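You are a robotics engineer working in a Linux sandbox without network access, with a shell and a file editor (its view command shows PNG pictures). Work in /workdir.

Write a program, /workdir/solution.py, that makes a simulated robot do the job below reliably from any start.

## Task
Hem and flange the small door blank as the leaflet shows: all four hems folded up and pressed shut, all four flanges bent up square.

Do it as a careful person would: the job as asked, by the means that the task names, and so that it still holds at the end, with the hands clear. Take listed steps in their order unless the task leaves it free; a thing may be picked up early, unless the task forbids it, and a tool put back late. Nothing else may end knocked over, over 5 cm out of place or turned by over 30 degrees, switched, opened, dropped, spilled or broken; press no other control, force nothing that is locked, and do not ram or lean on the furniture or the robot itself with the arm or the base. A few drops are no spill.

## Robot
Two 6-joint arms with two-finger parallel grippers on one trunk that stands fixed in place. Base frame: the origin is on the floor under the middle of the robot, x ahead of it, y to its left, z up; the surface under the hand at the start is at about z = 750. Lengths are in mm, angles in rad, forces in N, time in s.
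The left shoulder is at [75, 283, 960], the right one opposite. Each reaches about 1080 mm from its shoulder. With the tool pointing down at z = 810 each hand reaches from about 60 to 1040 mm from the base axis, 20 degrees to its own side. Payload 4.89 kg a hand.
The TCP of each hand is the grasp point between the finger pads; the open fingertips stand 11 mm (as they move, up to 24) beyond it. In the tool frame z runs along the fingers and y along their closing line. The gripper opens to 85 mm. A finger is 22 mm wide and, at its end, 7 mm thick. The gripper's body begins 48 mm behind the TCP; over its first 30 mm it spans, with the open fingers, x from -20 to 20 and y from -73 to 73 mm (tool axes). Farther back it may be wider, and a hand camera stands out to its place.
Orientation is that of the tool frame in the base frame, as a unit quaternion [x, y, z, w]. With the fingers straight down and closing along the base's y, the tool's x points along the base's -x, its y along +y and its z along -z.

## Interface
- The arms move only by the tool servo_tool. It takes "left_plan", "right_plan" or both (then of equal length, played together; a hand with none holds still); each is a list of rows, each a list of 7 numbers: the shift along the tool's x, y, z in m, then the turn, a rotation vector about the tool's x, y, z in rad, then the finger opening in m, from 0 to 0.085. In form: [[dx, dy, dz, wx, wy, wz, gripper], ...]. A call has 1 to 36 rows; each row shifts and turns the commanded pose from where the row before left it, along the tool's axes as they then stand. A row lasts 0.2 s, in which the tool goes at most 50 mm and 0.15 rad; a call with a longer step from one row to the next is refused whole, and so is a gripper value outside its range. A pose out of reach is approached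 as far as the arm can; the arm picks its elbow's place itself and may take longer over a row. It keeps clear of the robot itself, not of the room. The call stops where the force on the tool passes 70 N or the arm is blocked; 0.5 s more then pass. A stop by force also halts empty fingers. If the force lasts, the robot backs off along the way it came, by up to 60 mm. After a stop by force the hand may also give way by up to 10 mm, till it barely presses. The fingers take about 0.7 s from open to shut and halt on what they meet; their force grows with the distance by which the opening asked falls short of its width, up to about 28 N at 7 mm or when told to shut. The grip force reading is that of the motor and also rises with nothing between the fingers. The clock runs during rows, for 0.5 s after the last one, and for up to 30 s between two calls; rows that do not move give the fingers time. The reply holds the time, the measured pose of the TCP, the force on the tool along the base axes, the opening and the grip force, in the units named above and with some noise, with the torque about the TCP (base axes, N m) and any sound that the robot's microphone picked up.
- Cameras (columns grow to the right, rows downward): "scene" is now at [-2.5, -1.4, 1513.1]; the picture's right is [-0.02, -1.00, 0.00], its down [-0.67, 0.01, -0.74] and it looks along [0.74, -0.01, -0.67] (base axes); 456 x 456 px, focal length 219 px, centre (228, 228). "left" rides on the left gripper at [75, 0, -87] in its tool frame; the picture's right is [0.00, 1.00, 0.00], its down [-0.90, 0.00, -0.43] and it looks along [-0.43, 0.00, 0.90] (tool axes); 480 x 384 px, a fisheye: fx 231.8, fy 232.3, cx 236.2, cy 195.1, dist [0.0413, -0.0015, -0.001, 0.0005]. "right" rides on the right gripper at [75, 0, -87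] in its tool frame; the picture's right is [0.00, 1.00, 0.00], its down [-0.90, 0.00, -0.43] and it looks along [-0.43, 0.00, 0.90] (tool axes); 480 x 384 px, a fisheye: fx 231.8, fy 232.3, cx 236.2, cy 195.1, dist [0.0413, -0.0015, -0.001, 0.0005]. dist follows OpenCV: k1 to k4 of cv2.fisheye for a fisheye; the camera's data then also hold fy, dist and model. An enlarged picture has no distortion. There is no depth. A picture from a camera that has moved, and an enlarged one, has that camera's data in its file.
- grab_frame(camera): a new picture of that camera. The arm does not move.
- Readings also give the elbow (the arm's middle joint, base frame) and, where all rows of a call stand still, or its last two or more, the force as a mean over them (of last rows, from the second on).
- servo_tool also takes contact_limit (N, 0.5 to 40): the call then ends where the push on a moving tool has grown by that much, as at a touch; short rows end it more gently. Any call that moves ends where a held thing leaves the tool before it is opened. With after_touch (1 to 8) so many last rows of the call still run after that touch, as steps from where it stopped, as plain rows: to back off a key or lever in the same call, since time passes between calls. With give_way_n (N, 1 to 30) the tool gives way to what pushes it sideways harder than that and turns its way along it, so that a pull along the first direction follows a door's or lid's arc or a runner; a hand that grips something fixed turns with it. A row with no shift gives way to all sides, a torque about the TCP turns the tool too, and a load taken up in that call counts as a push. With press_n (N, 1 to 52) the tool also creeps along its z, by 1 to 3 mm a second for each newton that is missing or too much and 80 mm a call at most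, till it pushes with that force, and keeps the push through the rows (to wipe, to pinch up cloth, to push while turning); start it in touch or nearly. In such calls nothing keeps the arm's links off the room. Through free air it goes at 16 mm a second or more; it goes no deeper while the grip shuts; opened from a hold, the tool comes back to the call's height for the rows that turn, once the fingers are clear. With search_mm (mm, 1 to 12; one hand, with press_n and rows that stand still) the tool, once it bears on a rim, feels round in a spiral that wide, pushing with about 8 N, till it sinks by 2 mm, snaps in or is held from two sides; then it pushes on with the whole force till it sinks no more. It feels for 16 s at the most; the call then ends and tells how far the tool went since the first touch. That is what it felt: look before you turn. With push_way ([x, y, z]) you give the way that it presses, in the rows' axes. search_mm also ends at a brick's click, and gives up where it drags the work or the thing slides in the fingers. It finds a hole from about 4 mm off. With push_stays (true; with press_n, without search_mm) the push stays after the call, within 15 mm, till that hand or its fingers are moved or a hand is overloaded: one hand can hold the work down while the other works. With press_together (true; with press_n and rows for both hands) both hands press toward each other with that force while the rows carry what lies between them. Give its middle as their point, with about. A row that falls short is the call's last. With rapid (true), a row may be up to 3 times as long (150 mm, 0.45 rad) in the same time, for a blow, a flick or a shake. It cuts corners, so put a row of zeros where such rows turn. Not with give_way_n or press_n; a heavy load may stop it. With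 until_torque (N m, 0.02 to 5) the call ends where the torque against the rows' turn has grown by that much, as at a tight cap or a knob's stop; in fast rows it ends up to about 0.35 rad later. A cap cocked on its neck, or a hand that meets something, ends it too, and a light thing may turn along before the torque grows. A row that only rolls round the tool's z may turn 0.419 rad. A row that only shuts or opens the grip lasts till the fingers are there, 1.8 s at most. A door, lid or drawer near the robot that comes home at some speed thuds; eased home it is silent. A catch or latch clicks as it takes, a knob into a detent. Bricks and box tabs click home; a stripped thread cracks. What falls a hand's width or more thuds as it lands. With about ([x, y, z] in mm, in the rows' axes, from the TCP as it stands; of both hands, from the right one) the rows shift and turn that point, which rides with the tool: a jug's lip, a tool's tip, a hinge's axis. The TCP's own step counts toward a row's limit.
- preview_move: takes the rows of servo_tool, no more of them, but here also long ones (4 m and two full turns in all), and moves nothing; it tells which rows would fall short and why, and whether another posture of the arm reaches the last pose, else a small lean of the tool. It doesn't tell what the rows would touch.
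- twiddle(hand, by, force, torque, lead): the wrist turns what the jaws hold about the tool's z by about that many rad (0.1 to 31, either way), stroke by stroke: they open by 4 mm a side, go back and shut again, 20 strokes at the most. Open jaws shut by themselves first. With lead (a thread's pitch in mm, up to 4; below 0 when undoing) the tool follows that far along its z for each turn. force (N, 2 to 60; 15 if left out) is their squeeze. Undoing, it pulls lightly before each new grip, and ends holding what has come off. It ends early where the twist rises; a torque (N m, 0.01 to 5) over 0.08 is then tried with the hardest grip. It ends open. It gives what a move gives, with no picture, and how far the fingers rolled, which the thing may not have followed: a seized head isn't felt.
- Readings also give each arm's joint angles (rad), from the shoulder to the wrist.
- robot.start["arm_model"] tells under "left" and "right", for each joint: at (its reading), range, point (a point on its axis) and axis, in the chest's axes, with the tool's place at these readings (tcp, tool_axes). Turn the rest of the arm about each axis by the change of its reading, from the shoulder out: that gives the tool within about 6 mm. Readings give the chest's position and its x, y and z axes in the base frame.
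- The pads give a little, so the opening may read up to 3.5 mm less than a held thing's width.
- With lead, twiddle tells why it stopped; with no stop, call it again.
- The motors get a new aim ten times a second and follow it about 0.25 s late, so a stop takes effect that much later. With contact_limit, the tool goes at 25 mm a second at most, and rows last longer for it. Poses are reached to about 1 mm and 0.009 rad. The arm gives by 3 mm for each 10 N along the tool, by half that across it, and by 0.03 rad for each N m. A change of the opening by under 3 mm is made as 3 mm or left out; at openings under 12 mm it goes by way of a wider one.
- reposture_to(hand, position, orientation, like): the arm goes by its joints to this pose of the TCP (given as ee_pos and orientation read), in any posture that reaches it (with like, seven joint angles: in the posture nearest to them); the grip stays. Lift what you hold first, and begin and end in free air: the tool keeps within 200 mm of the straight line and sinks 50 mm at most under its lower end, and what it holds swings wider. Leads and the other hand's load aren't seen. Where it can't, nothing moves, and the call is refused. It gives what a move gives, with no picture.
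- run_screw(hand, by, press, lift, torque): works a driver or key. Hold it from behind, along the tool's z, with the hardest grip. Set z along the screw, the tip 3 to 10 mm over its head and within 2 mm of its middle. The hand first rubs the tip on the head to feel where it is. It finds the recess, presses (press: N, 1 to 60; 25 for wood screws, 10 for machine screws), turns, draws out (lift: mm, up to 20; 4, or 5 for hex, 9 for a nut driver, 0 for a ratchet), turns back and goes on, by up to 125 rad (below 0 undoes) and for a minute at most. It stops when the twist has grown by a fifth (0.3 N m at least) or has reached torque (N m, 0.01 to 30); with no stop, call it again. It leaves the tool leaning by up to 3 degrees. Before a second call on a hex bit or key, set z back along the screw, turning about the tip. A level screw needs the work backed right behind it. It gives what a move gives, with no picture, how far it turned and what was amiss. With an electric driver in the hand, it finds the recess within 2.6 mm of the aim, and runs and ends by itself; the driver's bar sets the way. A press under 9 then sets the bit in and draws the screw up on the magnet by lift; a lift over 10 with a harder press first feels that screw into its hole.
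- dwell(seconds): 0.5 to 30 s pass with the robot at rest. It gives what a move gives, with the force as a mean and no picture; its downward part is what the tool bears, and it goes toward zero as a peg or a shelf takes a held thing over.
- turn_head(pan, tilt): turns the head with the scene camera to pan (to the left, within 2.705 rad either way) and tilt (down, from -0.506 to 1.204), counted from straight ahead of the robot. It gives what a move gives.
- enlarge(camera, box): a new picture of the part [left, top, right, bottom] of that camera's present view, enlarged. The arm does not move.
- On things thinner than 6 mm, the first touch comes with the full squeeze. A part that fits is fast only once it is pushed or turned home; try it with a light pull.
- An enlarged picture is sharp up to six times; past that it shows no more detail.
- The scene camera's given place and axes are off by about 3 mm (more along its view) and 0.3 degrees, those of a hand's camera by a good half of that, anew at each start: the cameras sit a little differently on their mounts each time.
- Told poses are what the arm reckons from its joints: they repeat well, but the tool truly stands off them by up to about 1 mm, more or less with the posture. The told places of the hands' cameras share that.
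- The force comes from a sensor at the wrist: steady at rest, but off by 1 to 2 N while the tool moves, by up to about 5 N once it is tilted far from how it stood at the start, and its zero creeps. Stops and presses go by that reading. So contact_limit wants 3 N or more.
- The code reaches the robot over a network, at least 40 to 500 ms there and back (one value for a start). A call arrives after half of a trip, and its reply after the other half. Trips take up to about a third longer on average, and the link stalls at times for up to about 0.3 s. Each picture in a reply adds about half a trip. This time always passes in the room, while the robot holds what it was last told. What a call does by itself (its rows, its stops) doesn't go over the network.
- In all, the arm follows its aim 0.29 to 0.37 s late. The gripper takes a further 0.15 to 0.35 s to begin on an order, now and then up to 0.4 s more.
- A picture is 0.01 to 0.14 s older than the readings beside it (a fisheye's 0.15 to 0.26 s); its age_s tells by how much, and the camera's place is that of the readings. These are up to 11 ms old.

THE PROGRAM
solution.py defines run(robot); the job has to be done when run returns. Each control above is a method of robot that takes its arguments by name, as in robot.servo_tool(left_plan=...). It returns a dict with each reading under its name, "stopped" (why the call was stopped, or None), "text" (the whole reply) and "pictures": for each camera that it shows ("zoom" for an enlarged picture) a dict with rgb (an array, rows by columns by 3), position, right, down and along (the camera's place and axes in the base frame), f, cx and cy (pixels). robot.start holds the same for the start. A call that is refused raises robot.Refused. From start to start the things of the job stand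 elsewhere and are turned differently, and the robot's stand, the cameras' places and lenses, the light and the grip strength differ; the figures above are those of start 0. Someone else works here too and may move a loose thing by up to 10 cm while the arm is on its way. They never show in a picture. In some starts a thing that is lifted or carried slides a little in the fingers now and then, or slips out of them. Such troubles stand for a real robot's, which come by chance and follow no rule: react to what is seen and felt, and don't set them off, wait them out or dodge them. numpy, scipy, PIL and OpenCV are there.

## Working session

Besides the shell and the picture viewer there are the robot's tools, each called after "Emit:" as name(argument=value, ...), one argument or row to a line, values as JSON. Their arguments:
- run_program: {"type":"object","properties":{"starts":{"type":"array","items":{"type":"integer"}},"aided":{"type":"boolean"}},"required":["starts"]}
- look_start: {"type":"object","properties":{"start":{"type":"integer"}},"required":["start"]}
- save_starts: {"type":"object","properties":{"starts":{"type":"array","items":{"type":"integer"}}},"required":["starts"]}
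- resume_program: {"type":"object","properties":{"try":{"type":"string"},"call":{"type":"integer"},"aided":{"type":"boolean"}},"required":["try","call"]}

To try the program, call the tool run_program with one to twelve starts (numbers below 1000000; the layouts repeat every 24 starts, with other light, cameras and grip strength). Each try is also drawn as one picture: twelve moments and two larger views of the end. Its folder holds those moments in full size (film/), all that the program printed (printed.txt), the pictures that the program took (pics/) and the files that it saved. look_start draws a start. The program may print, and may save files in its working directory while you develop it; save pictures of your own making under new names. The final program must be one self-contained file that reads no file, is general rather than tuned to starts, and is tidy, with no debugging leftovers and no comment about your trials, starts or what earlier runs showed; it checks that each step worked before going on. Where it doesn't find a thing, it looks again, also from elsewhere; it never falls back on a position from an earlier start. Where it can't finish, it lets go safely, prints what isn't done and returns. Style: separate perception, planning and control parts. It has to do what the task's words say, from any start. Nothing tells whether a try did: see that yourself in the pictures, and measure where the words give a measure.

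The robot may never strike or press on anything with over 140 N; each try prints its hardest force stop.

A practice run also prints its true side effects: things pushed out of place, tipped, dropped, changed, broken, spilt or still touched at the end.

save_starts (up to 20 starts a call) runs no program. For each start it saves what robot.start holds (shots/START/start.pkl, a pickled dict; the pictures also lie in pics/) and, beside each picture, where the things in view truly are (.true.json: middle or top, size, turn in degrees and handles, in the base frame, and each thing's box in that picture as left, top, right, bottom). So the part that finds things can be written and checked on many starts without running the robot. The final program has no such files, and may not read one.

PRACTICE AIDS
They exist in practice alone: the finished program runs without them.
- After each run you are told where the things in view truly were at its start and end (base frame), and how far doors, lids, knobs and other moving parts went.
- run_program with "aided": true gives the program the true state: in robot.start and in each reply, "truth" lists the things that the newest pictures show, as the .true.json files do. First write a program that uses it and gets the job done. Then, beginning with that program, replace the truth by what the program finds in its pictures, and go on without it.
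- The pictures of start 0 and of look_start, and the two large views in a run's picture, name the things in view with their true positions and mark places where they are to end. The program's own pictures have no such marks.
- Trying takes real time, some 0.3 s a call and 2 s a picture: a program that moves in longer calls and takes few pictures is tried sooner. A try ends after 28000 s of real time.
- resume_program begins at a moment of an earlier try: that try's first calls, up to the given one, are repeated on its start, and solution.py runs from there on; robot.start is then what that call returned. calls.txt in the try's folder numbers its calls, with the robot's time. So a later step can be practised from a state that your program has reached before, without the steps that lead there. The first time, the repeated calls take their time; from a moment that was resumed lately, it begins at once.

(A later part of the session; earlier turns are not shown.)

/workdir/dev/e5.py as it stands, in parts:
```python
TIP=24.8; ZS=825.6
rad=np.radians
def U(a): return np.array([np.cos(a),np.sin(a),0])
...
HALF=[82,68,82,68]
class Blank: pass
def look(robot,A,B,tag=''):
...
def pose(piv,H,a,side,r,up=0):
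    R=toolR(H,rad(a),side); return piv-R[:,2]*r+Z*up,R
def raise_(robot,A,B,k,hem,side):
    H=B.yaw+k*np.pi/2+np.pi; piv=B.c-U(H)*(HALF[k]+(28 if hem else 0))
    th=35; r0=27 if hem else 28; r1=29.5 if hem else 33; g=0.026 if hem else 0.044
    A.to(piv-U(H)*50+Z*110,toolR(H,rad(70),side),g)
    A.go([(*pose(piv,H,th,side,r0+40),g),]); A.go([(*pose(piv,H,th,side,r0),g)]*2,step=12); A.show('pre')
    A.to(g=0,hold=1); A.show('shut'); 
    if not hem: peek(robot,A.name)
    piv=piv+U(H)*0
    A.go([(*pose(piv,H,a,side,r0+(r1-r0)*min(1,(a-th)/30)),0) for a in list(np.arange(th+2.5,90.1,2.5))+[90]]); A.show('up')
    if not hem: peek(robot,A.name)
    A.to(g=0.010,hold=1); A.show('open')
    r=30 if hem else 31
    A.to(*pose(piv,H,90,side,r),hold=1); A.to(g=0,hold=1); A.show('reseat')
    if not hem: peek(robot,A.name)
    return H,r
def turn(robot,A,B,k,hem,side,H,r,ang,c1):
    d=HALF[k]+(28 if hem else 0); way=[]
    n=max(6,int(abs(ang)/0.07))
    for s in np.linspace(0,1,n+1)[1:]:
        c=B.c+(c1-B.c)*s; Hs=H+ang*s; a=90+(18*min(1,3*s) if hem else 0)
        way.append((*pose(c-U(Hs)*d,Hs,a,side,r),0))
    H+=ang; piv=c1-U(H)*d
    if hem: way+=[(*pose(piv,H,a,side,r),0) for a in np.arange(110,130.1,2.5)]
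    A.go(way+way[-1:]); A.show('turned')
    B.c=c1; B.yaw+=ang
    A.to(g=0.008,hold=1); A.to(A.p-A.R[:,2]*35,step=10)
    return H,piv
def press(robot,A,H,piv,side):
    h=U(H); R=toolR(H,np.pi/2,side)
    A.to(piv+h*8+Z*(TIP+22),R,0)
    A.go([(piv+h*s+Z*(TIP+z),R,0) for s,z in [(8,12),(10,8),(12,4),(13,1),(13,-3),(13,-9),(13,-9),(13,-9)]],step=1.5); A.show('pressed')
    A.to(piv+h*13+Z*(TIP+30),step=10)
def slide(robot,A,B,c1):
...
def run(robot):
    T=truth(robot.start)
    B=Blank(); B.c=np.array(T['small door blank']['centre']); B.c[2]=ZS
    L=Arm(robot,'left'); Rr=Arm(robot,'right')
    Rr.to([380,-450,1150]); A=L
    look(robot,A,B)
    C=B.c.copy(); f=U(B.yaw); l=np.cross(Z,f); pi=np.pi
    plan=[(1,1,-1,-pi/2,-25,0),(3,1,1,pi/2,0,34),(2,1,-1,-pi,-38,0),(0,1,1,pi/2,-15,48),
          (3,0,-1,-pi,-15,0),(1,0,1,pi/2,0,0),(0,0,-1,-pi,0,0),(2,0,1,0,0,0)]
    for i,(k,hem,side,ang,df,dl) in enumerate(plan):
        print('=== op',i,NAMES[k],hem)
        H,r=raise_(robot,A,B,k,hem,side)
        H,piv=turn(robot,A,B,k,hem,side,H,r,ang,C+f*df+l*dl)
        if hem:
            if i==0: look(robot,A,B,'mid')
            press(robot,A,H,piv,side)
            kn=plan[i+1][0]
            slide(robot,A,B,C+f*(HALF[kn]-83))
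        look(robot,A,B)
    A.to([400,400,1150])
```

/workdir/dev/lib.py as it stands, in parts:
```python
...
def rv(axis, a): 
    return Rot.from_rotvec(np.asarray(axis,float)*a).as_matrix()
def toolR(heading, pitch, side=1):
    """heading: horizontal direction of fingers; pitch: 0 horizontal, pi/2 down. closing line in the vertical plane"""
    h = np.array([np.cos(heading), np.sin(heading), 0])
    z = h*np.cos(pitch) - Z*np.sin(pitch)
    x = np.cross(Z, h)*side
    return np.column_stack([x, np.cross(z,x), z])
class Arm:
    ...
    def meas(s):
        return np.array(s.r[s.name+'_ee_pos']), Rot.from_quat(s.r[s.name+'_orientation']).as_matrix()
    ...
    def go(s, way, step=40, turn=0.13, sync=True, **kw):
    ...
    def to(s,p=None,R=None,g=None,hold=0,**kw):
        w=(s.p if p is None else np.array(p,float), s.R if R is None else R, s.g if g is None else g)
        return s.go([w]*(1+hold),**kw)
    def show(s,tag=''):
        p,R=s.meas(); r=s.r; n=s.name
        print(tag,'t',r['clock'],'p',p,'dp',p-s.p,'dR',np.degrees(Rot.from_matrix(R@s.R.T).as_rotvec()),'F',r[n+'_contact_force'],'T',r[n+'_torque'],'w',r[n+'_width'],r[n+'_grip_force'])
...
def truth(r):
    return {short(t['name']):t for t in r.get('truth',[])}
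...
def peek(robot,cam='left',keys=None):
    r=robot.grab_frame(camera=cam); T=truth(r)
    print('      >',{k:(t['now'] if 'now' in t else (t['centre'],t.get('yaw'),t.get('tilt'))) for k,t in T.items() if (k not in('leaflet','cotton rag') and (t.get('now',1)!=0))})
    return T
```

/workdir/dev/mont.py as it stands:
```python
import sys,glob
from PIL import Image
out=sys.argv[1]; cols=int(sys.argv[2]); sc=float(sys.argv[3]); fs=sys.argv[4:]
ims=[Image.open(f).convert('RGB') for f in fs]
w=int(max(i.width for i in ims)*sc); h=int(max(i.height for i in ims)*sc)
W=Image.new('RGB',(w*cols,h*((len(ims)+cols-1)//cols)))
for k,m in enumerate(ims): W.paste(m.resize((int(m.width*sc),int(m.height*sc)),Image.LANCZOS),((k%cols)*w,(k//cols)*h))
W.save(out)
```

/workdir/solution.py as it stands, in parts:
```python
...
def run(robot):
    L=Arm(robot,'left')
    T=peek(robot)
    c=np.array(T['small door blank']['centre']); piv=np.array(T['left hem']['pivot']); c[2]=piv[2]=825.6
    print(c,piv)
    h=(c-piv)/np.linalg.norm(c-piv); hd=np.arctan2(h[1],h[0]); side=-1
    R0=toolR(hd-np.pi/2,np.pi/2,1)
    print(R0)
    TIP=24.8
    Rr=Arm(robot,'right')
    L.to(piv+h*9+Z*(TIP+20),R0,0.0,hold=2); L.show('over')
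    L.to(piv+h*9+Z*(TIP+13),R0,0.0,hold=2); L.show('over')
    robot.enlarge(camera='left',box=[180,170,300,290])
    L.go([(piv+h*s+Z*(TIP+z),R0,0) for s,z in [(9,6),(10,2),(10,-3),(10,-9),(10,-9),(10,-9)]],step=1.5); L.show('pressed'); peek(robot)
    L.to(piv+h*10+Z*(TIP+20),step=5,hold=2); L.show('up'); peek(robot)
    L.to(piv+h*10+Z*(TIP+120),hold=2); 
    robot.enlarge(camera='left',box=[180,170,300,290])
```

View /workdir/pics/m.png

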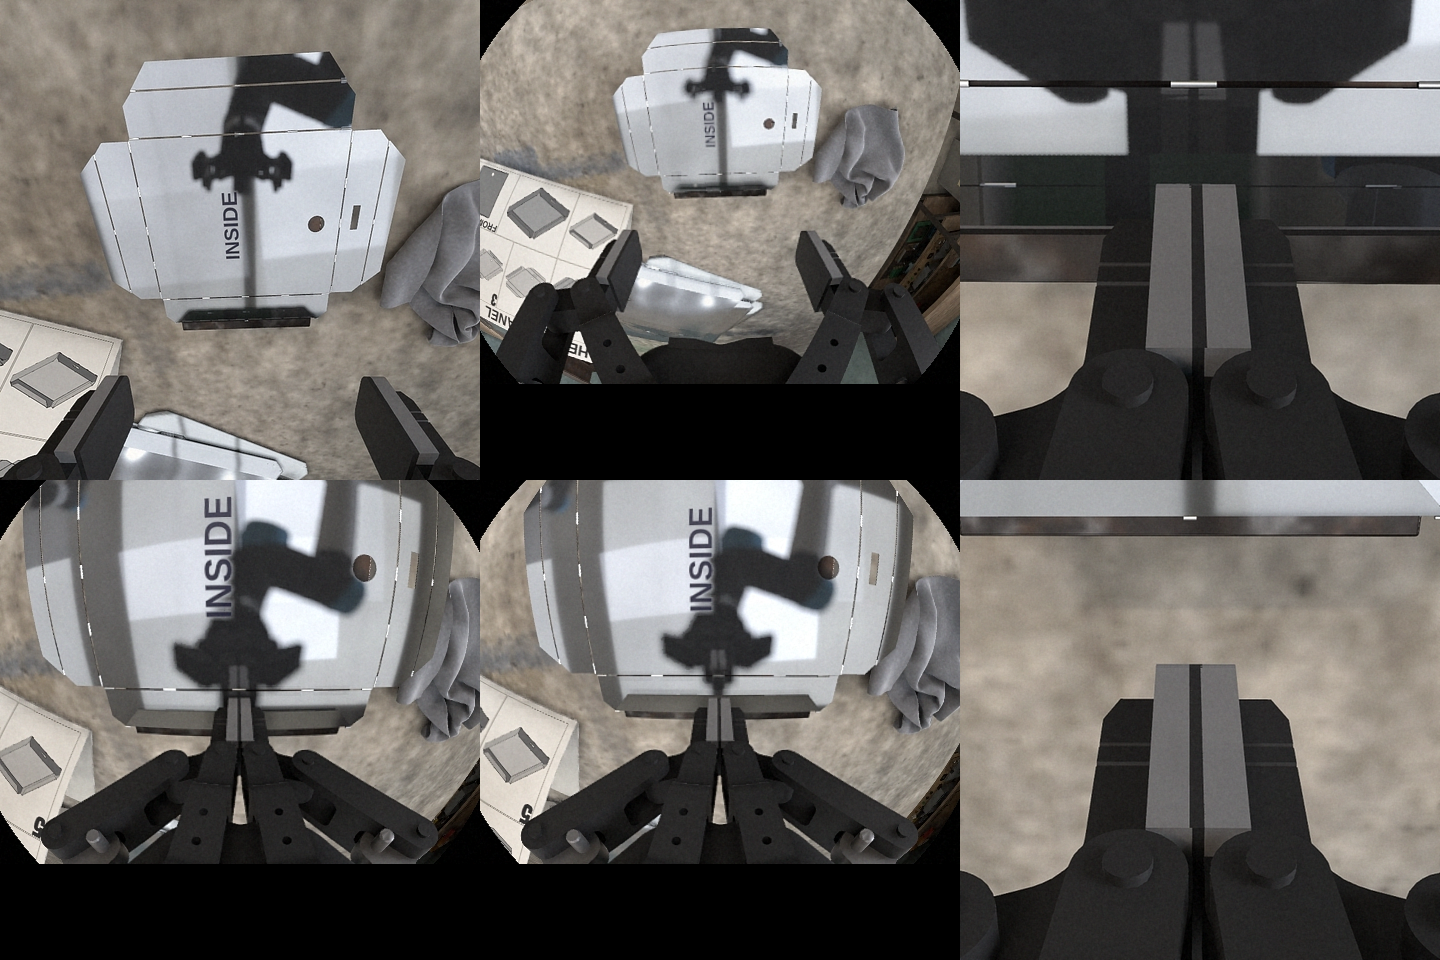

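```bash
cd /workdir/dev; python - <<'EOF'
s=open('e5.py').read()
s=s.replace("h=U(H); R=toolR(H,np.pi/2,side)\n    A.to(piv+h*8+Z*(TIP+22),R,0)","h=U(H); R=toolR(H-np.pi/2,np.pi/2,1)\n    A.to(piv+h*9+Z*(TIP+60),R,0); A.to(piv+h*9+Z*(TIP+15),R,0,hold=1)")
s=s.replace("[(8,12),(10,8),(12,4),(13,1),(13,-3),(13,-9),(13,-9),(13,-9)]","[(9,6),(10,2),(10,-3),(10,-9),(10,-9),(10,-9)]").replace("piv+h*13+Z*(TIP+30)","piv+h*10+Z*(TIP+30)")
s=s.replace("if i==0: look(robot,A,B,'mid')","look(robot,A,B,'mid'); piv=B.c-U(H)*(HALF[k]+28)")
s=s.replace("A.go(way+way[-1:]); A.show('turned')","A.go(way+way[-1:]); A.show('turned')\n    assert A.r[A.name+'_width']>0.5")
open('e5.py','w').write(s)
EOF
cat > last.sh <<'EOF'
cd /workdir; cat $(ls -d runs/* | tail -1)/printed.txt | sed -e "s/'channel offcut': ([^)]*)//; s/small door //; s/[',]//g; s/  */ /g" | cut -c1-${2:-220} | head -${1:-60}
EOF
cat lib.py e5.py > ../solution.py
```

```text
(no output)
```

Emit:
run_program(
  starts=[3],
  aided=true,
)

```text
start 3: the program ran to its end; ended at 431 s after 193 calls; force stops 0; side effects: none; picture: runs/011_start3/film.png
truly, at the start (base frame, mm): right side hem of the small door blank middle [671.0, -5.0, 826.0], turned to -0.0 degrees (shut 0.0, open 90.0); right side flange of the small door blank middle [670.0, 17.0, 826.0], turned to -0.0 degrees (shut 0.0, open 90.0); lock end hem of the small door blank middle [550.0, 94.0, 826.0], turned to -0.0 degrees (shut 0.0, open 90.0); lock end flange of the small door blank middle [571.0, 95.0, 826.0], turned to -0.0 degrees (shut 0.0, open 90.0); small door blank middle [667.0, 98.0, 826.0], turned -88.0 degrees; left side hem of the small door blank middle [663.0, 201.0, 826.0], turned to -0.0 degrees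 (shut 0.0, open 90.0); left side flange of the small door blank middle [664.0, 180.0, 826.0], turned to -0.0 degrees (shut 0.0, open 90.0); channel offcut middle [667.0, 98.0, 787.0], turned -88.0 degrees; cotton rag middle [724.0, 363.0, 765.0], its own corners [[723.0, 423.0, 751.0], [821.0, 371.0, 755.0], [752.0, 303.0, 761.0], [607.0, 409.0, 751.0]], 36% lying open; hinge end flange of the small door blank middle [763.0, 102.0, 826.0], turned to -0.0 degrees (shut 0.0, open 90.0); hinge end hem of the small door blank middle [784.0, 103.0, 826.0], turned to -0.0 degrees (shut 0.0, open 90.0); leaflet middle [841.0, -294.0, 883.0], turned -108.0 degrees
truly, at the end (base frame, mm): 
truly, parts that move: right side hem of the small door blank turns from 0 (shut) to 90 (open) degrees: -0 at the start, -0 to 174 on the way, 174 at the end; right side flange of the small door blank turns from 0 (shut) to 90 (open) degrees: -0 at the start, -0.2 to 89.2 on the way, 89.2 at the end; lock end hem of the small door blank turns from 0 (shut) to 90 (open) degrees: -0 at the start, -0 to 174 on the way, 174 at the end; lock end flange of the small door blank turns from 0 (shut) to 90 (open) degrees: -0 at the start, -0.1 to 88.8 on the way, 88.8 at the end; left side hem of the small door blank turns from 0 (shut) to 90 (open) degrees: -0 at the start, -0 to 174 on the way, 174 at the end; left side flange of the small door blank turns from 0 (shut) to 90 (open) degrees: -0 at the start, -0.3 to 89 on the way, 89 at the end; hinge end flange of the small door blank turns from 0 (shut) to 90 (open) degrees: -0 at the start, -0.1 to 89.1 on the way, 89.1 at the end; hinge end hem of the small door blank turns from 0 (shut) to 90 (open) degrees: -0 at the start, -0 to 174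 on the way, 174 at the end
 -0.27  0.5 ] dR [ 0.17 -0.32 -0.15] F [0.6, 0.4, 0.0] T [-0.01, -0.13, 0.03] w 2.8 20.5
      > {'hinge hem': 174.0, 'hinge flange': 88.6, 'small door blank': ([667.0, 99.0, 826.0], 92.0, 0), 'channel offcut': ([667.0, 98.0, 787.0], -88.0, 0), 'left hem': 174.0, 'right hem': 174.0, 'left flange': 89.0, 'right flange': 89.2, 'lock hem': 174.0}
turned t 383.1 p [747.7 102.  856.5] dp [-1.23  0.29 -0.1 ] dR [0.31 0.49 0.18] F [0.7, 2.1, 2.8] T [-0.16, 0.11, 0.06] w 2.8 21.0
 LOOK [665.97  98.67 825.6 ] 2.8 {'left hem': 174.0, 'right hem': 174.0, 'hinge hem': 174.0, 'left flange': 89.0, 'right flange': 89.2, 'hinge flange': 89.1, 'lock hem': 174.0}
=== op 7 lock 0
pre t 400.5 p [561.4  94.3 842.6] dp [0.24 0.73 0.94] dR [-0.04 -0.02 -0.06] F [-2.3, 3.1, 0.8] T [-0.26, -0.11, -0.42] w 44.4 0.0
shut t 402.7 p [561.4  93.2 841.5] dp [ 0.24 -0.37 -0.16] dR [-0.07 -0.49  0.19] F [-0.9, 2.8, 1.2] T [-0.23, -0.39, -0.39] w 6.4 25.4
      > {'lock hem': 174.0, 'lock flange': 17.9, 'small door blank': ([672.0, 99.0, 826.0], -87.0, 0), 'channel offcut': ([667.0, 98.0, 787.0], -88.0, 0), 'left hem': 174.0, 'left flange': 89.0, 'right hem': 174.0, 'right flange': 89.2, 'hinge hem': 174.0, 'hinge flange': 89.1}
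up t 408.9 p [583.6  95.1 859. ] dp [-0.47  0.41  0.4 ] dR [ 0.24 -0.08 -0.03] F [0.1, 0.2, 0.8] T [0.02, -0.3, -0.02] w 2.8 20.6
      > {'lock hem': 174.0, 'lock flange': 88.1, 'small door blank': ([665.0, 99.0, 826.0], -87.0, 0), 'channel offcut': ([667.0, 98.0, 787.0], -88.0, 0), 'left hem': 174.0, 'right hem': 174.0, 'left flange': 89.0, 'right flange': 89.2, 'hinge hem': 174.0, 'hinge flange': 89.1}
open t 411.5 p [583.5  94.2 858.1] dp [-0.57 -0.49 -0.5 ] dR [-0.09  0.4  -0.11] F [0.0, 0.5, 0.1] T [-0.08, 0.03, 0.0] w 10.0 0.0
reseat t 415.0 p [583.6  94.  856.1] dp [-0.47 -0.69 -0.5 ] dR [ 0.33 -0.15 -0.03] F [0.5, 0.2, 0.6] T [-0.02, -0.08, 0.08] w 2.8 21.1
      > {'lock hem': 174.0, 'lock flange': 88.6, 'small door blank': ([665.0, 98.0, 826.0], -87.0, 0), 'channel offcut': ([667.0, 98.0, 787.0], -88.0, 0), 'left hem': 174.0, 'right hem': 174.0, 'left flange': 89.0, 'right flange': 89.2, 'hinge hem': 174.0, 'hinge flange': 89.1}
turned t 418.1 p [584.8  94.9 856.6] dp [-0.3   0.63  0.  ] dR [ 0.08  0.08 -0.03] F [0.0, 0.5, 0.7] T [0.04, -0.14, 0.0] w 2.8 20.3
 LOOK [667.25  98.75 825.6 ] 3.1 {'right hem': 174.0, 'left hem': 174.0, 'lock hem': 174.0, 'hinge hem': 174.0, 'right flange': 89.2, 'left flange': 89.0, 'lock flange': 88.8, 'hinge flange': 89.1}
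```

```bash
/workdir/dev/last.sh 200 260 | grep -v '^open' | sed -e 's/ t [0-9.]* p \[[^]]*\]//; s/[a-z]* hem: 174.0//g' | head -85
```

```text
 LOOK [667. 98.25 825.6 ] 2.4 {}
=== op 0 left 1
pre dp [-0.15 0.04 -0.89] dR [-0.18 -0.17 -0.25] F [0.9 2.0 0.3] T [-0.06 0.1 -0.14] w 25.6 0.0
shut dp [ 0.95 -0.26 1.41] dR [-0.08 0.09 0.26] F [0.2 0.4 3.9] T [-0.11 0.01 -0.14] w 1.6 18.5
up dp [-0.38 1.03 1. ] dR [0.34 0.12 0.12] F [0.0 -0.4 1.6] T [-0.01 -0.12 -0.01] w 1.2 18.9
reseat dp [0.62 0.33 0. ] dR [-0.45 -0.47 -0.34] F [-0.7 -1.1 2.6] T [-0.04 0.05 -0.02] w 1.2 19.0
turned dp [-0.07 -0.12 0.52] dR [0.24 0.21 0.02] F [-0.2 2.3 4.0] T [-0.23 -0.16 -0.17] w 1.2 19.6
mid LOOK [638.25 98. 825.6 ] -87.6 {left hem: 128.5 left flange: -0.2}
pressed dp [ 0.23 -0.7 10.1 ] dR [-0.22 -0.23 0.12] F [-4.1 1.6 20.5] T [0.09 0.17 0.0] w 0.0 15.8
slid dp [-0.21 -0.42 3.4 ] dR [-0.35 0.34 0.23] F [-2.6 -1.1 5.7] T [0.09 0.02 -0.01] w 0.0 16.6
 LOOK [651. 97. 825.6] -88.1 {}
=== op 1 right 1
pre dp [ 0.25 0.91 -0.49] dR [-0.03 -0.09 -0.13] F [-1.8 2.3 0.8] T [-0.2 -0.05 -0.3] w 26.4 0.0
shut dp [ 0.35 -0.29 0.61] dR [-0.1 -0.45 0.37] F [-2.0 2.8 2.8] T [-0.22 -0.25 -0.4] w 1.2 18.8
up dp [-0.56 -0.04 -0.5 ] dR [ 0.08 0.24 -0. ] F [-0.9 -1.0 -0.4] T [0.12 -0.12 -0.03] w 1.2 18.7
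reseat dp [ 0.44 -0.04 0.1 ] dR [ 0.08 0.08 -0. ] F [-0.8 -0.8 -0.6] T [0.1 -0.06 -0.02] w 1.2 18.9
turned dp [-0.38 0.15 1.02] dR [ 0.02 -0.17 -0.06] F [0.7 1.1 0.5] T [-0.02 0.04 -0.09] w 1.2 18.7
mid LOOK [666. 133.5 825.6] 1.8 {right hem: 127.5 }
pressed dp [ 0.58 0.55 10.1 ] dR [-0.16 -0. -0. ] F [-3.4 2.0 20.6] T [0.12 0.23 0.01] w 0.0 15.9
slid dp [1.2 0.19 3.3 ] dR [ 0.17 -0.48 -0. ] F [0.3 3.2 8.1] T [0.06 0.14 0.01] w 0.0 15.9
 LOOK [667.5 95. 825.6] 2.1 { }
=== op 2 lock 1
pre dp [-0.67 0.63 0.01] dR [ 0.44 -0.26 -0.13] F [-2.4 2.9 0.4] T [-0.26 -0.13 -0.41] w 26.0 0.1
shut dp [ 0.53 -0.57 1.21] dR [-0.17 -0.31 0. ] F [-0.7 3.2 4.4] T [-0.29 -0.27 -0.5] w 1.6 18.9
up dp [ 0.23 -0.48 0.8 ] dR [-0.16 -0. 0.17] F [-0.8 -0.5 0.5] T [0.16 -0.14 0.02] w 1.2 19.2
reseat dp [ 0.33 -0.48 0.2 ] dR [ 0.41 -0.24 0.17] F [0.1 0.6 -0.2] T [-0.07 -0.04 0.02] w 1.2 18.6
turned dp [-0.49 0.32 0.42] dR [-0.13 0.13 -0.33] F [0.7 0.2 4.8] T [-0.08 -0.11 -0.14] w 1.2 18.6
mid LOOK [623.75 99. 825.6 ] -177.9 {  lock hem: 128.7 hinge flange: -0.1}
pressed dp [ 0.32 -0.96 10.3 ] dR [-0.11 -0.23 -0.26] F [-4.9 1.7 20.4] T [0.14 0.18 -0.02] w 0.0 15.9
slid dp [-0. -1.21 3.3 ] dR [-0.11 -0.12 -0.26] F [-2.6 0.1 5.5] T [-0.04 0.04 -0.03] w 0.0 16.1
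 LOOK [671. 96.75 825.6 ] -178.2 { hinge flange: -0.1  }
=== op 3 hinge 1
pre dp [-0.25 -0.55 -0.39] dR [-0.14 -0.2 0.07] F [-2.1 3.1 0.8] T [-0.27 -0.06 -0.42] w 25.6 0.0
shut dp [ 0.35 -0.35 1.21] dR [ 0.04 -0.01 0.07] F [-1.7 3.2 2.8] T [-0.23 -0.24 -0.42] w 1.6 18.8
up dp [-0.25 0.16 0.8 ] dR [0.16 0.33 0.17] F [0.6 0.1 -0.4] T [-0.1 0.05 -0.02] w 1.2 18.5
reseat dp [-0.15 0.16 0.4 ] dR [-0.48 -0.17 0.17] F [-0.4 0.1 2.3] T [-0.02 0.07 -0.01] w 1.2 18.8
turned dp [ 0.48 -0.31 0.62] dR [ 0.23 0.01 -0.07] F [0.6 0.9 3.0] T [-0.15 -0.05 0.03] w 1.2 18.8
mid LOOK [649.75 146. 825.6 ] -88.2 {  hinge hem: 128.3 }
pressed dp [ 0.65 -0.45 10.2 ] dR [-0.07 -0.41 0. ] F [-2.6 2.2 20.2] T [0.07 0.09 0.01] w 0.0 16.5
slid dp [1.69 1.58 3.1 ] dR [0.08 0.08 0.17] F [0.9 3.2 8.3] T [0.01 0.09 -0.02] w 0.0 16.3
 LOOK [655. 94.25 825.6 ] -87.9 {  lock flange: -0.1  hinge flange: -0.1 }
=== op 4 right 0
pre dp [-0.12 -0.03 0.04] dR [ 0.26 -0.01 0.05] F [-2.3 2.8 0.6] T [-0.22 -0.1 -0.36] w 44.8 0.0
shut dp [-0.02 -0.03 0.24] dR [-0.1 -0.38 0.05] F [-1.6 3.4 1.1] T [-0.28 -0.44 -0.46] w 6.8 25.5
 > { right flange: 16.3 blank: ([662.0 95.0 827.0] -178.0 1) lock flange: -0.1 hinge flange: -0.1   }
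up dp [-0.45 -0.37 0.8 ] dR [0.24 0.09 0.02] F [0.0 0.2 0.4] T [0.05 -0.21 0.02] w 2.8 20.5
 > { right flange: 88.5 blank: ([654.0 94.0 826.0] -178.0 0) lock flange: -0.1 hinge flange: -0.1   }
reseat dp [-0.75 0.73 -0.1 ] dR [ 0.01 -0.32 -0.15] F [0.4 -0.1 -0.4] T [0.01 -0.04 -0.03] w 2.8 20.5
 > { right flange: 88.9 blank: ([654.0 95.0 826.0] -178.0 0) hinge flange: -0.1 lock flange: -0.1   left flange: 0.1 }
turned dp [ 1.13 -0. 0. ] dR [-0.01 0.32 0.18] F [0.4 1.0 1.2] T [-0.13 0.04 0.04] w 2.8 20.2
 LOOK [653.13 97.18 825.6 ] 92.5 { right flange: 89.2 left flange: 0.1  hinge flange: -0.1  }
=== op 5 left 0
pre dp [ 0.32 0.55 -0.16] dR [-0.29 -0.2 -0.04] F [-2.2 3.3 0.1] T [-0.28 -0.15 -0.44] w 44.4 0.1
shut dp [ 0.12 -0.65 -0.16] dR [ 0.33 -0.73 0.18] F [-1.3 3.0 1.7] T [-0.22 -0.37 -0.39] w 6.8 25.1
 > { left flange: 16.7 blank: ([660.0 97.0 826.0] 2.0 1) hinge flange: -0.1    right flange: 89.2}
up dp [-0.5 0.43 1. ] dR [ 0.08 0.24 -0.02] F [0.5 0.2 0.3] T [-0.03 -0.26 0.0] w 2.8 20.8
 > { left flange: 88.4 blank: ([652.0 98.0 826.0] 3.0 0) hinge flange: -0.1    right flange: 89.2}
reseat dp [-0.5 0.83 0.3 ] dR [-0.4 -0.41 -0.11] F [0.2 0.2 0.4] T [0.02 -0.06 -0.05] w 2.8 20.6
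 > { left flange: 88.7 blank: ([652.0 98.0 826.0] 3.0 0) hinge flange: -0.1    right flange: 89.2}
turned dp [ 0.99 -0.42 0. ] dR [0.33 0.47 0.1 ] F [-0.2 1.1 3.2] T [-0.02 0.08 -0.13] w 2.8 20.5
 LOOK [667.33 98.33 825.6 ] -177.6 {  right flange: 89.2 left flange: 89.0 hinge flange: -0.1  }
=== op 6 hinge 0
pre dp [ 0.61 0.19 -0.26] dR [ 0.04 -0.09 -0.03] F [-1.8 3.3 0.2] T [-0.28 -0.11 -0.43] w 44.4 0.1
shut dp [-0.29 -0.71 0.54] dR [ 0.01 -0.56 -0.13] F [-1.1 3.6 1.1] T [-0.29 -0.42 -0.46] w 6.0 24.7
 > { hinge flange: 19.4 blank: ([673.0 98.0 826.0] 92.0 1)   left flange: 89.0 right flange: 89.2 }
up dp [-0.51 0.73 0.3 ] dR [ 0.08 -0.08 -0.15] F [0.0 0.2 0.0] T [0.03 -0.23 -0.03] w 2.8 21.1
 > { hinge flange: 88.2 blank: ([666.0 100.0 826.0] 92.0 0)   left flange: 89.0 right flange: 89.2 }
reseat dp [ 0.19 -0.27 0.5 ] dR [ 0.17 -0.32 -0.15] F [0.6 0.4 0.0] T [-0.01 -0.13 0.03] w 2.8 20.5
 > { hinge flange: 88.6 blank: ([667.0 99.0 826.0] 92.0 0)   left flange: 89.0 right flange: 89.2 }
turned dp [-1.23 0.29 -0.1 ] dR [0.31 0.49 0.18] F [0.7 2.1 2.8] T [-0.16 0.11 0.06] w 2.8 21.0
 LOOK [665.97 98.67 825.6 ] 2.8 {   left flange: 89.0 right flange: 89.2 hinge flange: 89.1 }
=== op 7 lock 0
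pre dp [0.24 0.73 0.94] dR [-0.04 -0.02 -0.06] F [-2.3 3.1 0.8] T [-0.26 -0.11 -0.42] w 44.4 0.0
shut dp [ 0.24 -0.37 -0.16] dR [-0.07 -0.49 0.19] F [-0.9 2.8 1.2] T [-0.23 -0.39 -0.39] w 6.4 25.4
 > { lock flange: 17.9 blank: ([672.0 99.0 826.0] -87.0 0)  left flange: 89.0  right flange: 89.2  hinge flange: 89.1}
up dp [-0.47 0.41 0.4 ] dR [ 0.24 -0.08 -0.03] F [0.1 0.2 0.8] T [0.02 -0.3 -0.02] w 2.8 20.6
 > { lock flange: 88.1 blank: ([665.0 99.0 826.0] -87.0 0)   left flange: 89.0 right flange: 89.2  hinge flange: 89.1}
reseat dp [-0.47 -0.69 -0.5 ] dR [ 0.33 -0.15 -0.03] F [0.5 0.2 0.6] T [-0.02 -0.08 0.08] w 2.8 21.1
 > { lock flange: 88.6 blank: ([665.0 98.0 826.0] -87.0 0)   left flange: 89.0 right flange: 89.2  hinge flange: 89.1}
turned dp [-0.3 0.63 0. ] dR [ 0.08 0.08 -0.03] F [0.0 0.5 0.7] T [0.04 -0.14 0.0] w 2.8 20.3
 LOOK [667.25 98.75 825.6 ] 3.1 {    right flange: 89.2 left flange: 89.0 lock flange: 88.8 hinge flange: 89.1}
```

```bash
cd /workdir; d=runs/011_start3; python dev/mont.py pics/m.png 4 0.85 $(ls $d/pics/*zoom.png | sed -n '1p;2p;3p;4p;6p;8p;9p;10p;11p;12p;13p'); cat $(ls $d/pics/*zoom.json | head -1); ls $d/pics | head -12
```

```text
{"position": [576.6, 96.8, 1095.8], "right": [0.0038, 1.0, 0.0013], "down": [0.8145, -0.0039, 0.5802], "along": [0.5802, -0.0012, -0.8145], "f": 317.0, "cx": 240.3, "cy": 325.3, "age_s": 0.241}000_left.json
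000_left.png
000_right.json
000_right.png
000_scene.json
000_scene.png
005_left.json
005_left.png
006_zoom.json
006_zoom.png
024_left.json
024_left.png
```

View /workdir/pics/m.png

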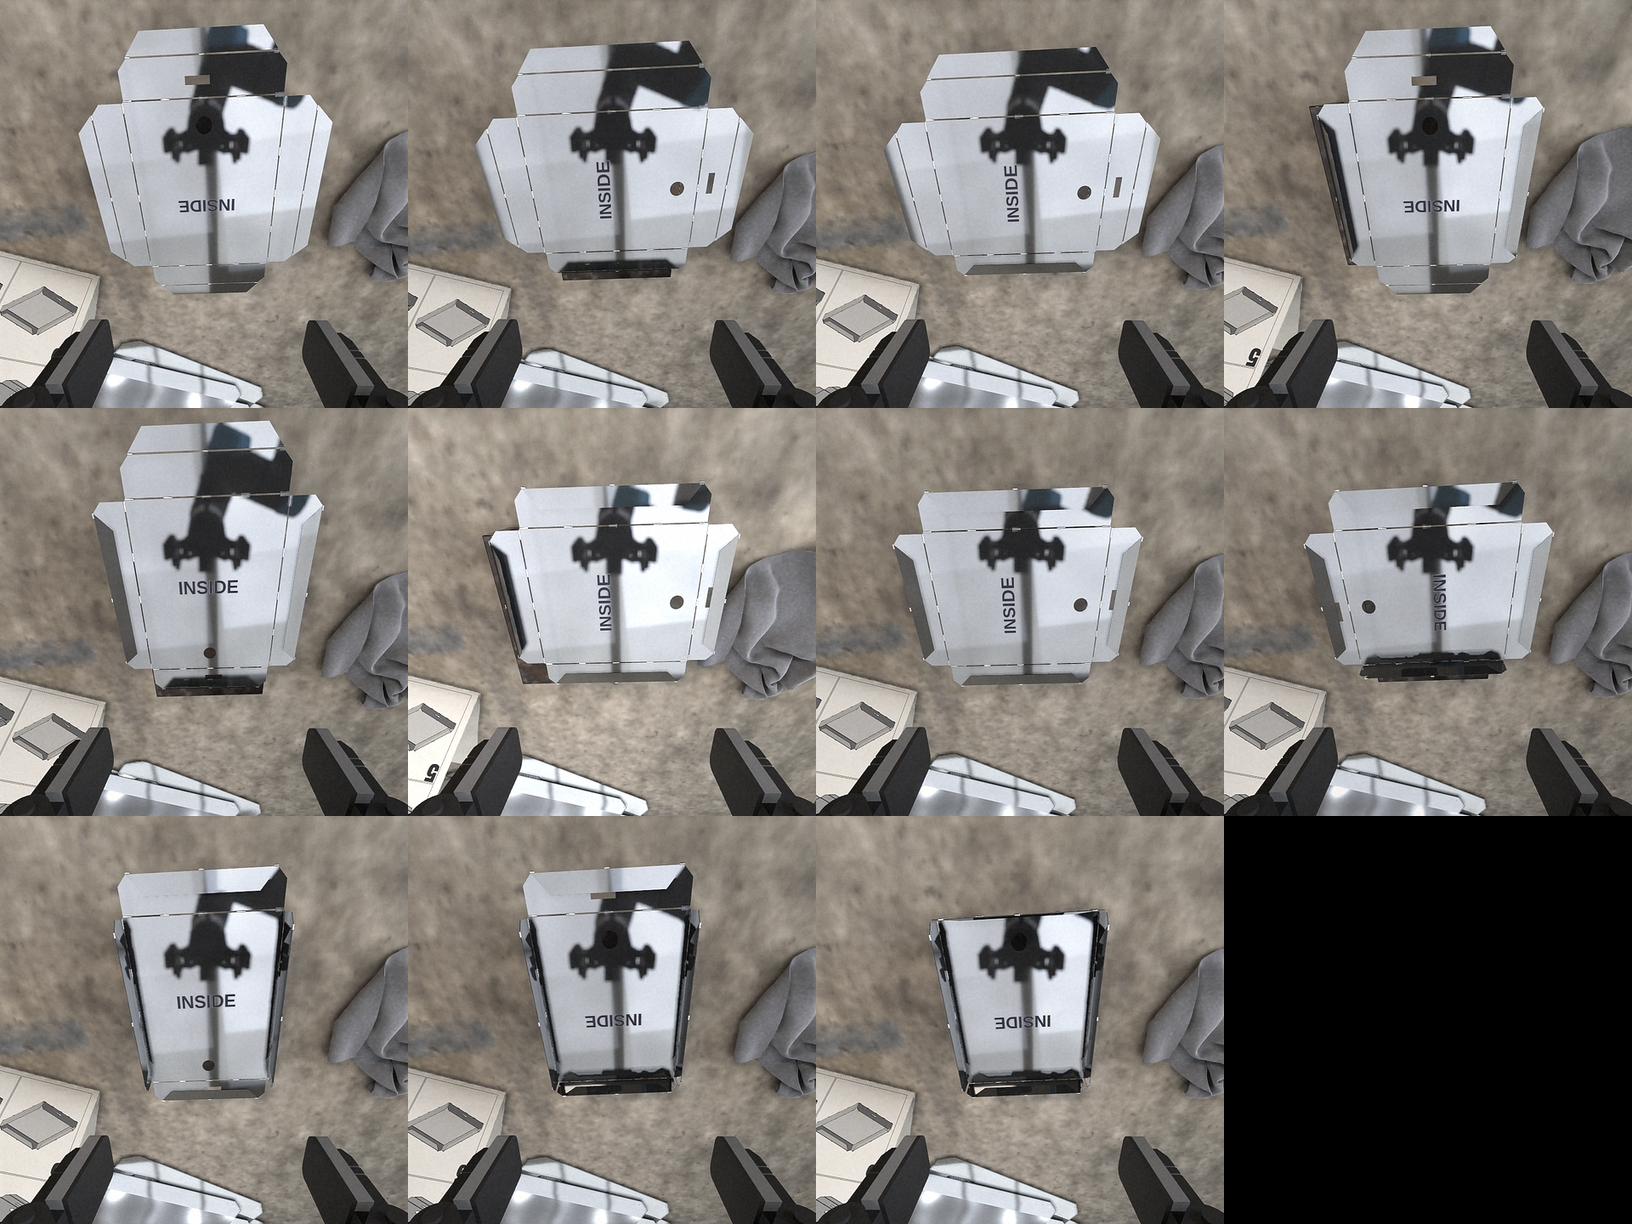

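```bash
cd /workdir/dev; python - <<'EOF'
s=open('e5.py').read()
head=s[:s.index('def raise_')]
body='''
import json
def project(pic,P):
    d=np.atleast_2d(P)-pic['position']; z=d@np.array(pic['along'])
    return np.c_[pic['cx']+pic['f']*(d@np.array(pic['right']))/z, pic['cy']+pic['f']*(d@np.array(pic['down']))/z]
DOWN=np.array([[-1,0,0],[0,1,0],[0,0,-1.]])
def run(robot):
    L=Arm(robot,'left'); Rr=Arm(robot,'right')
    L.to([380,450,1150],DOWN); Rr.to([380,-450,1150],DOWN)
    r=robot.grab_frame(camera='scene'); pic=r['pictures']['scene']; T=truth(r)
    print({k:(type(v).__name__) for k,v in pic.items()})
    uv=project(pic,np.array([[x,y,826] for x in (480,960) for y in (-330,330)]))
    m=(uv.min(0)+uv.max(0))/2; hw=(uv.max(0)-uv.min(0)).max()/2
    box=[int(v) for v in np.clip([m[0]-hw,m[1]-hw,m[0]+hw,m[1]+hw],0,456)]
    robot.enlarge(camera='scene',box=box)
    B=Blank(); B.c=np.array(T['small door blank']['centre']); B.c[2]=ZS
    u=project(pic,B.c-Z*25)[0]; robot.enlarge(camera='scene',box=[int(v) for v in (u[0]-42,u[1]-42,u[0]+42,u[1]+42)])
    A=L if B.c[1]>-10 else Rr; sg=1 if A is L else -1
    look(robot,A,B)
    for roll in (sg*80,0,-sg*80):
        R=rv(Z,rad(roll))@DOWN; cam=B.c+np.array([-60,sg*10,240])+R[:,0]*30
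        A.to(cam-R@np.array([75,0,-87]),R,hold=1)
        if roll: robot.enlarge(camera=A.name,box=[106,0,366,260])
    A.to(B.c+Z*(TIP+40),DOWN,0); A.to(B.c+Z*(TIP+6),hold=1); A.to(B.c+Z*(TIP-6),step=1.5,contact_limit=4); print('touch',A.meas()[0])
    A.to(B.c+Z*150,DOWN,0.026)
    H=B.yaw; piv=B.c-U(H)*113
    for side in (1,-1):
        rows=[[float(v) for v in x[0]] for x in A.rows([(piv-U(H)*50+Z*110,toolR(H,rad(70),side),0.03),(*pose(piv,H,35,side,67),0.03),(*pose(piv,H,35,side,27),0.03)],step=50,turn=0.15)]
        print(side,len(rows),robot.preview_move(**{A.name+'_plan':rows})['text'][:300])
    if A is Rr: Rr.to([380,-450,1150],DOWN)
    A=L; H=B.yaw-np.pi/2; piv=B.c-U(H)*96
    A.to(piv-U(H)*50+Z*110,toolR(H,rad(70),-1),0.026)
    A.go([(*pose(piv,H,35,-1,57),0.026)]*2); robot.enlarge(camera='left',box=[106,25,366,285])
    peek(robot)
'''
open('e7.py','w').write(head+body)
EOF
cat lib.py e7.py > ../solution.py
```

```text
(no output)
```

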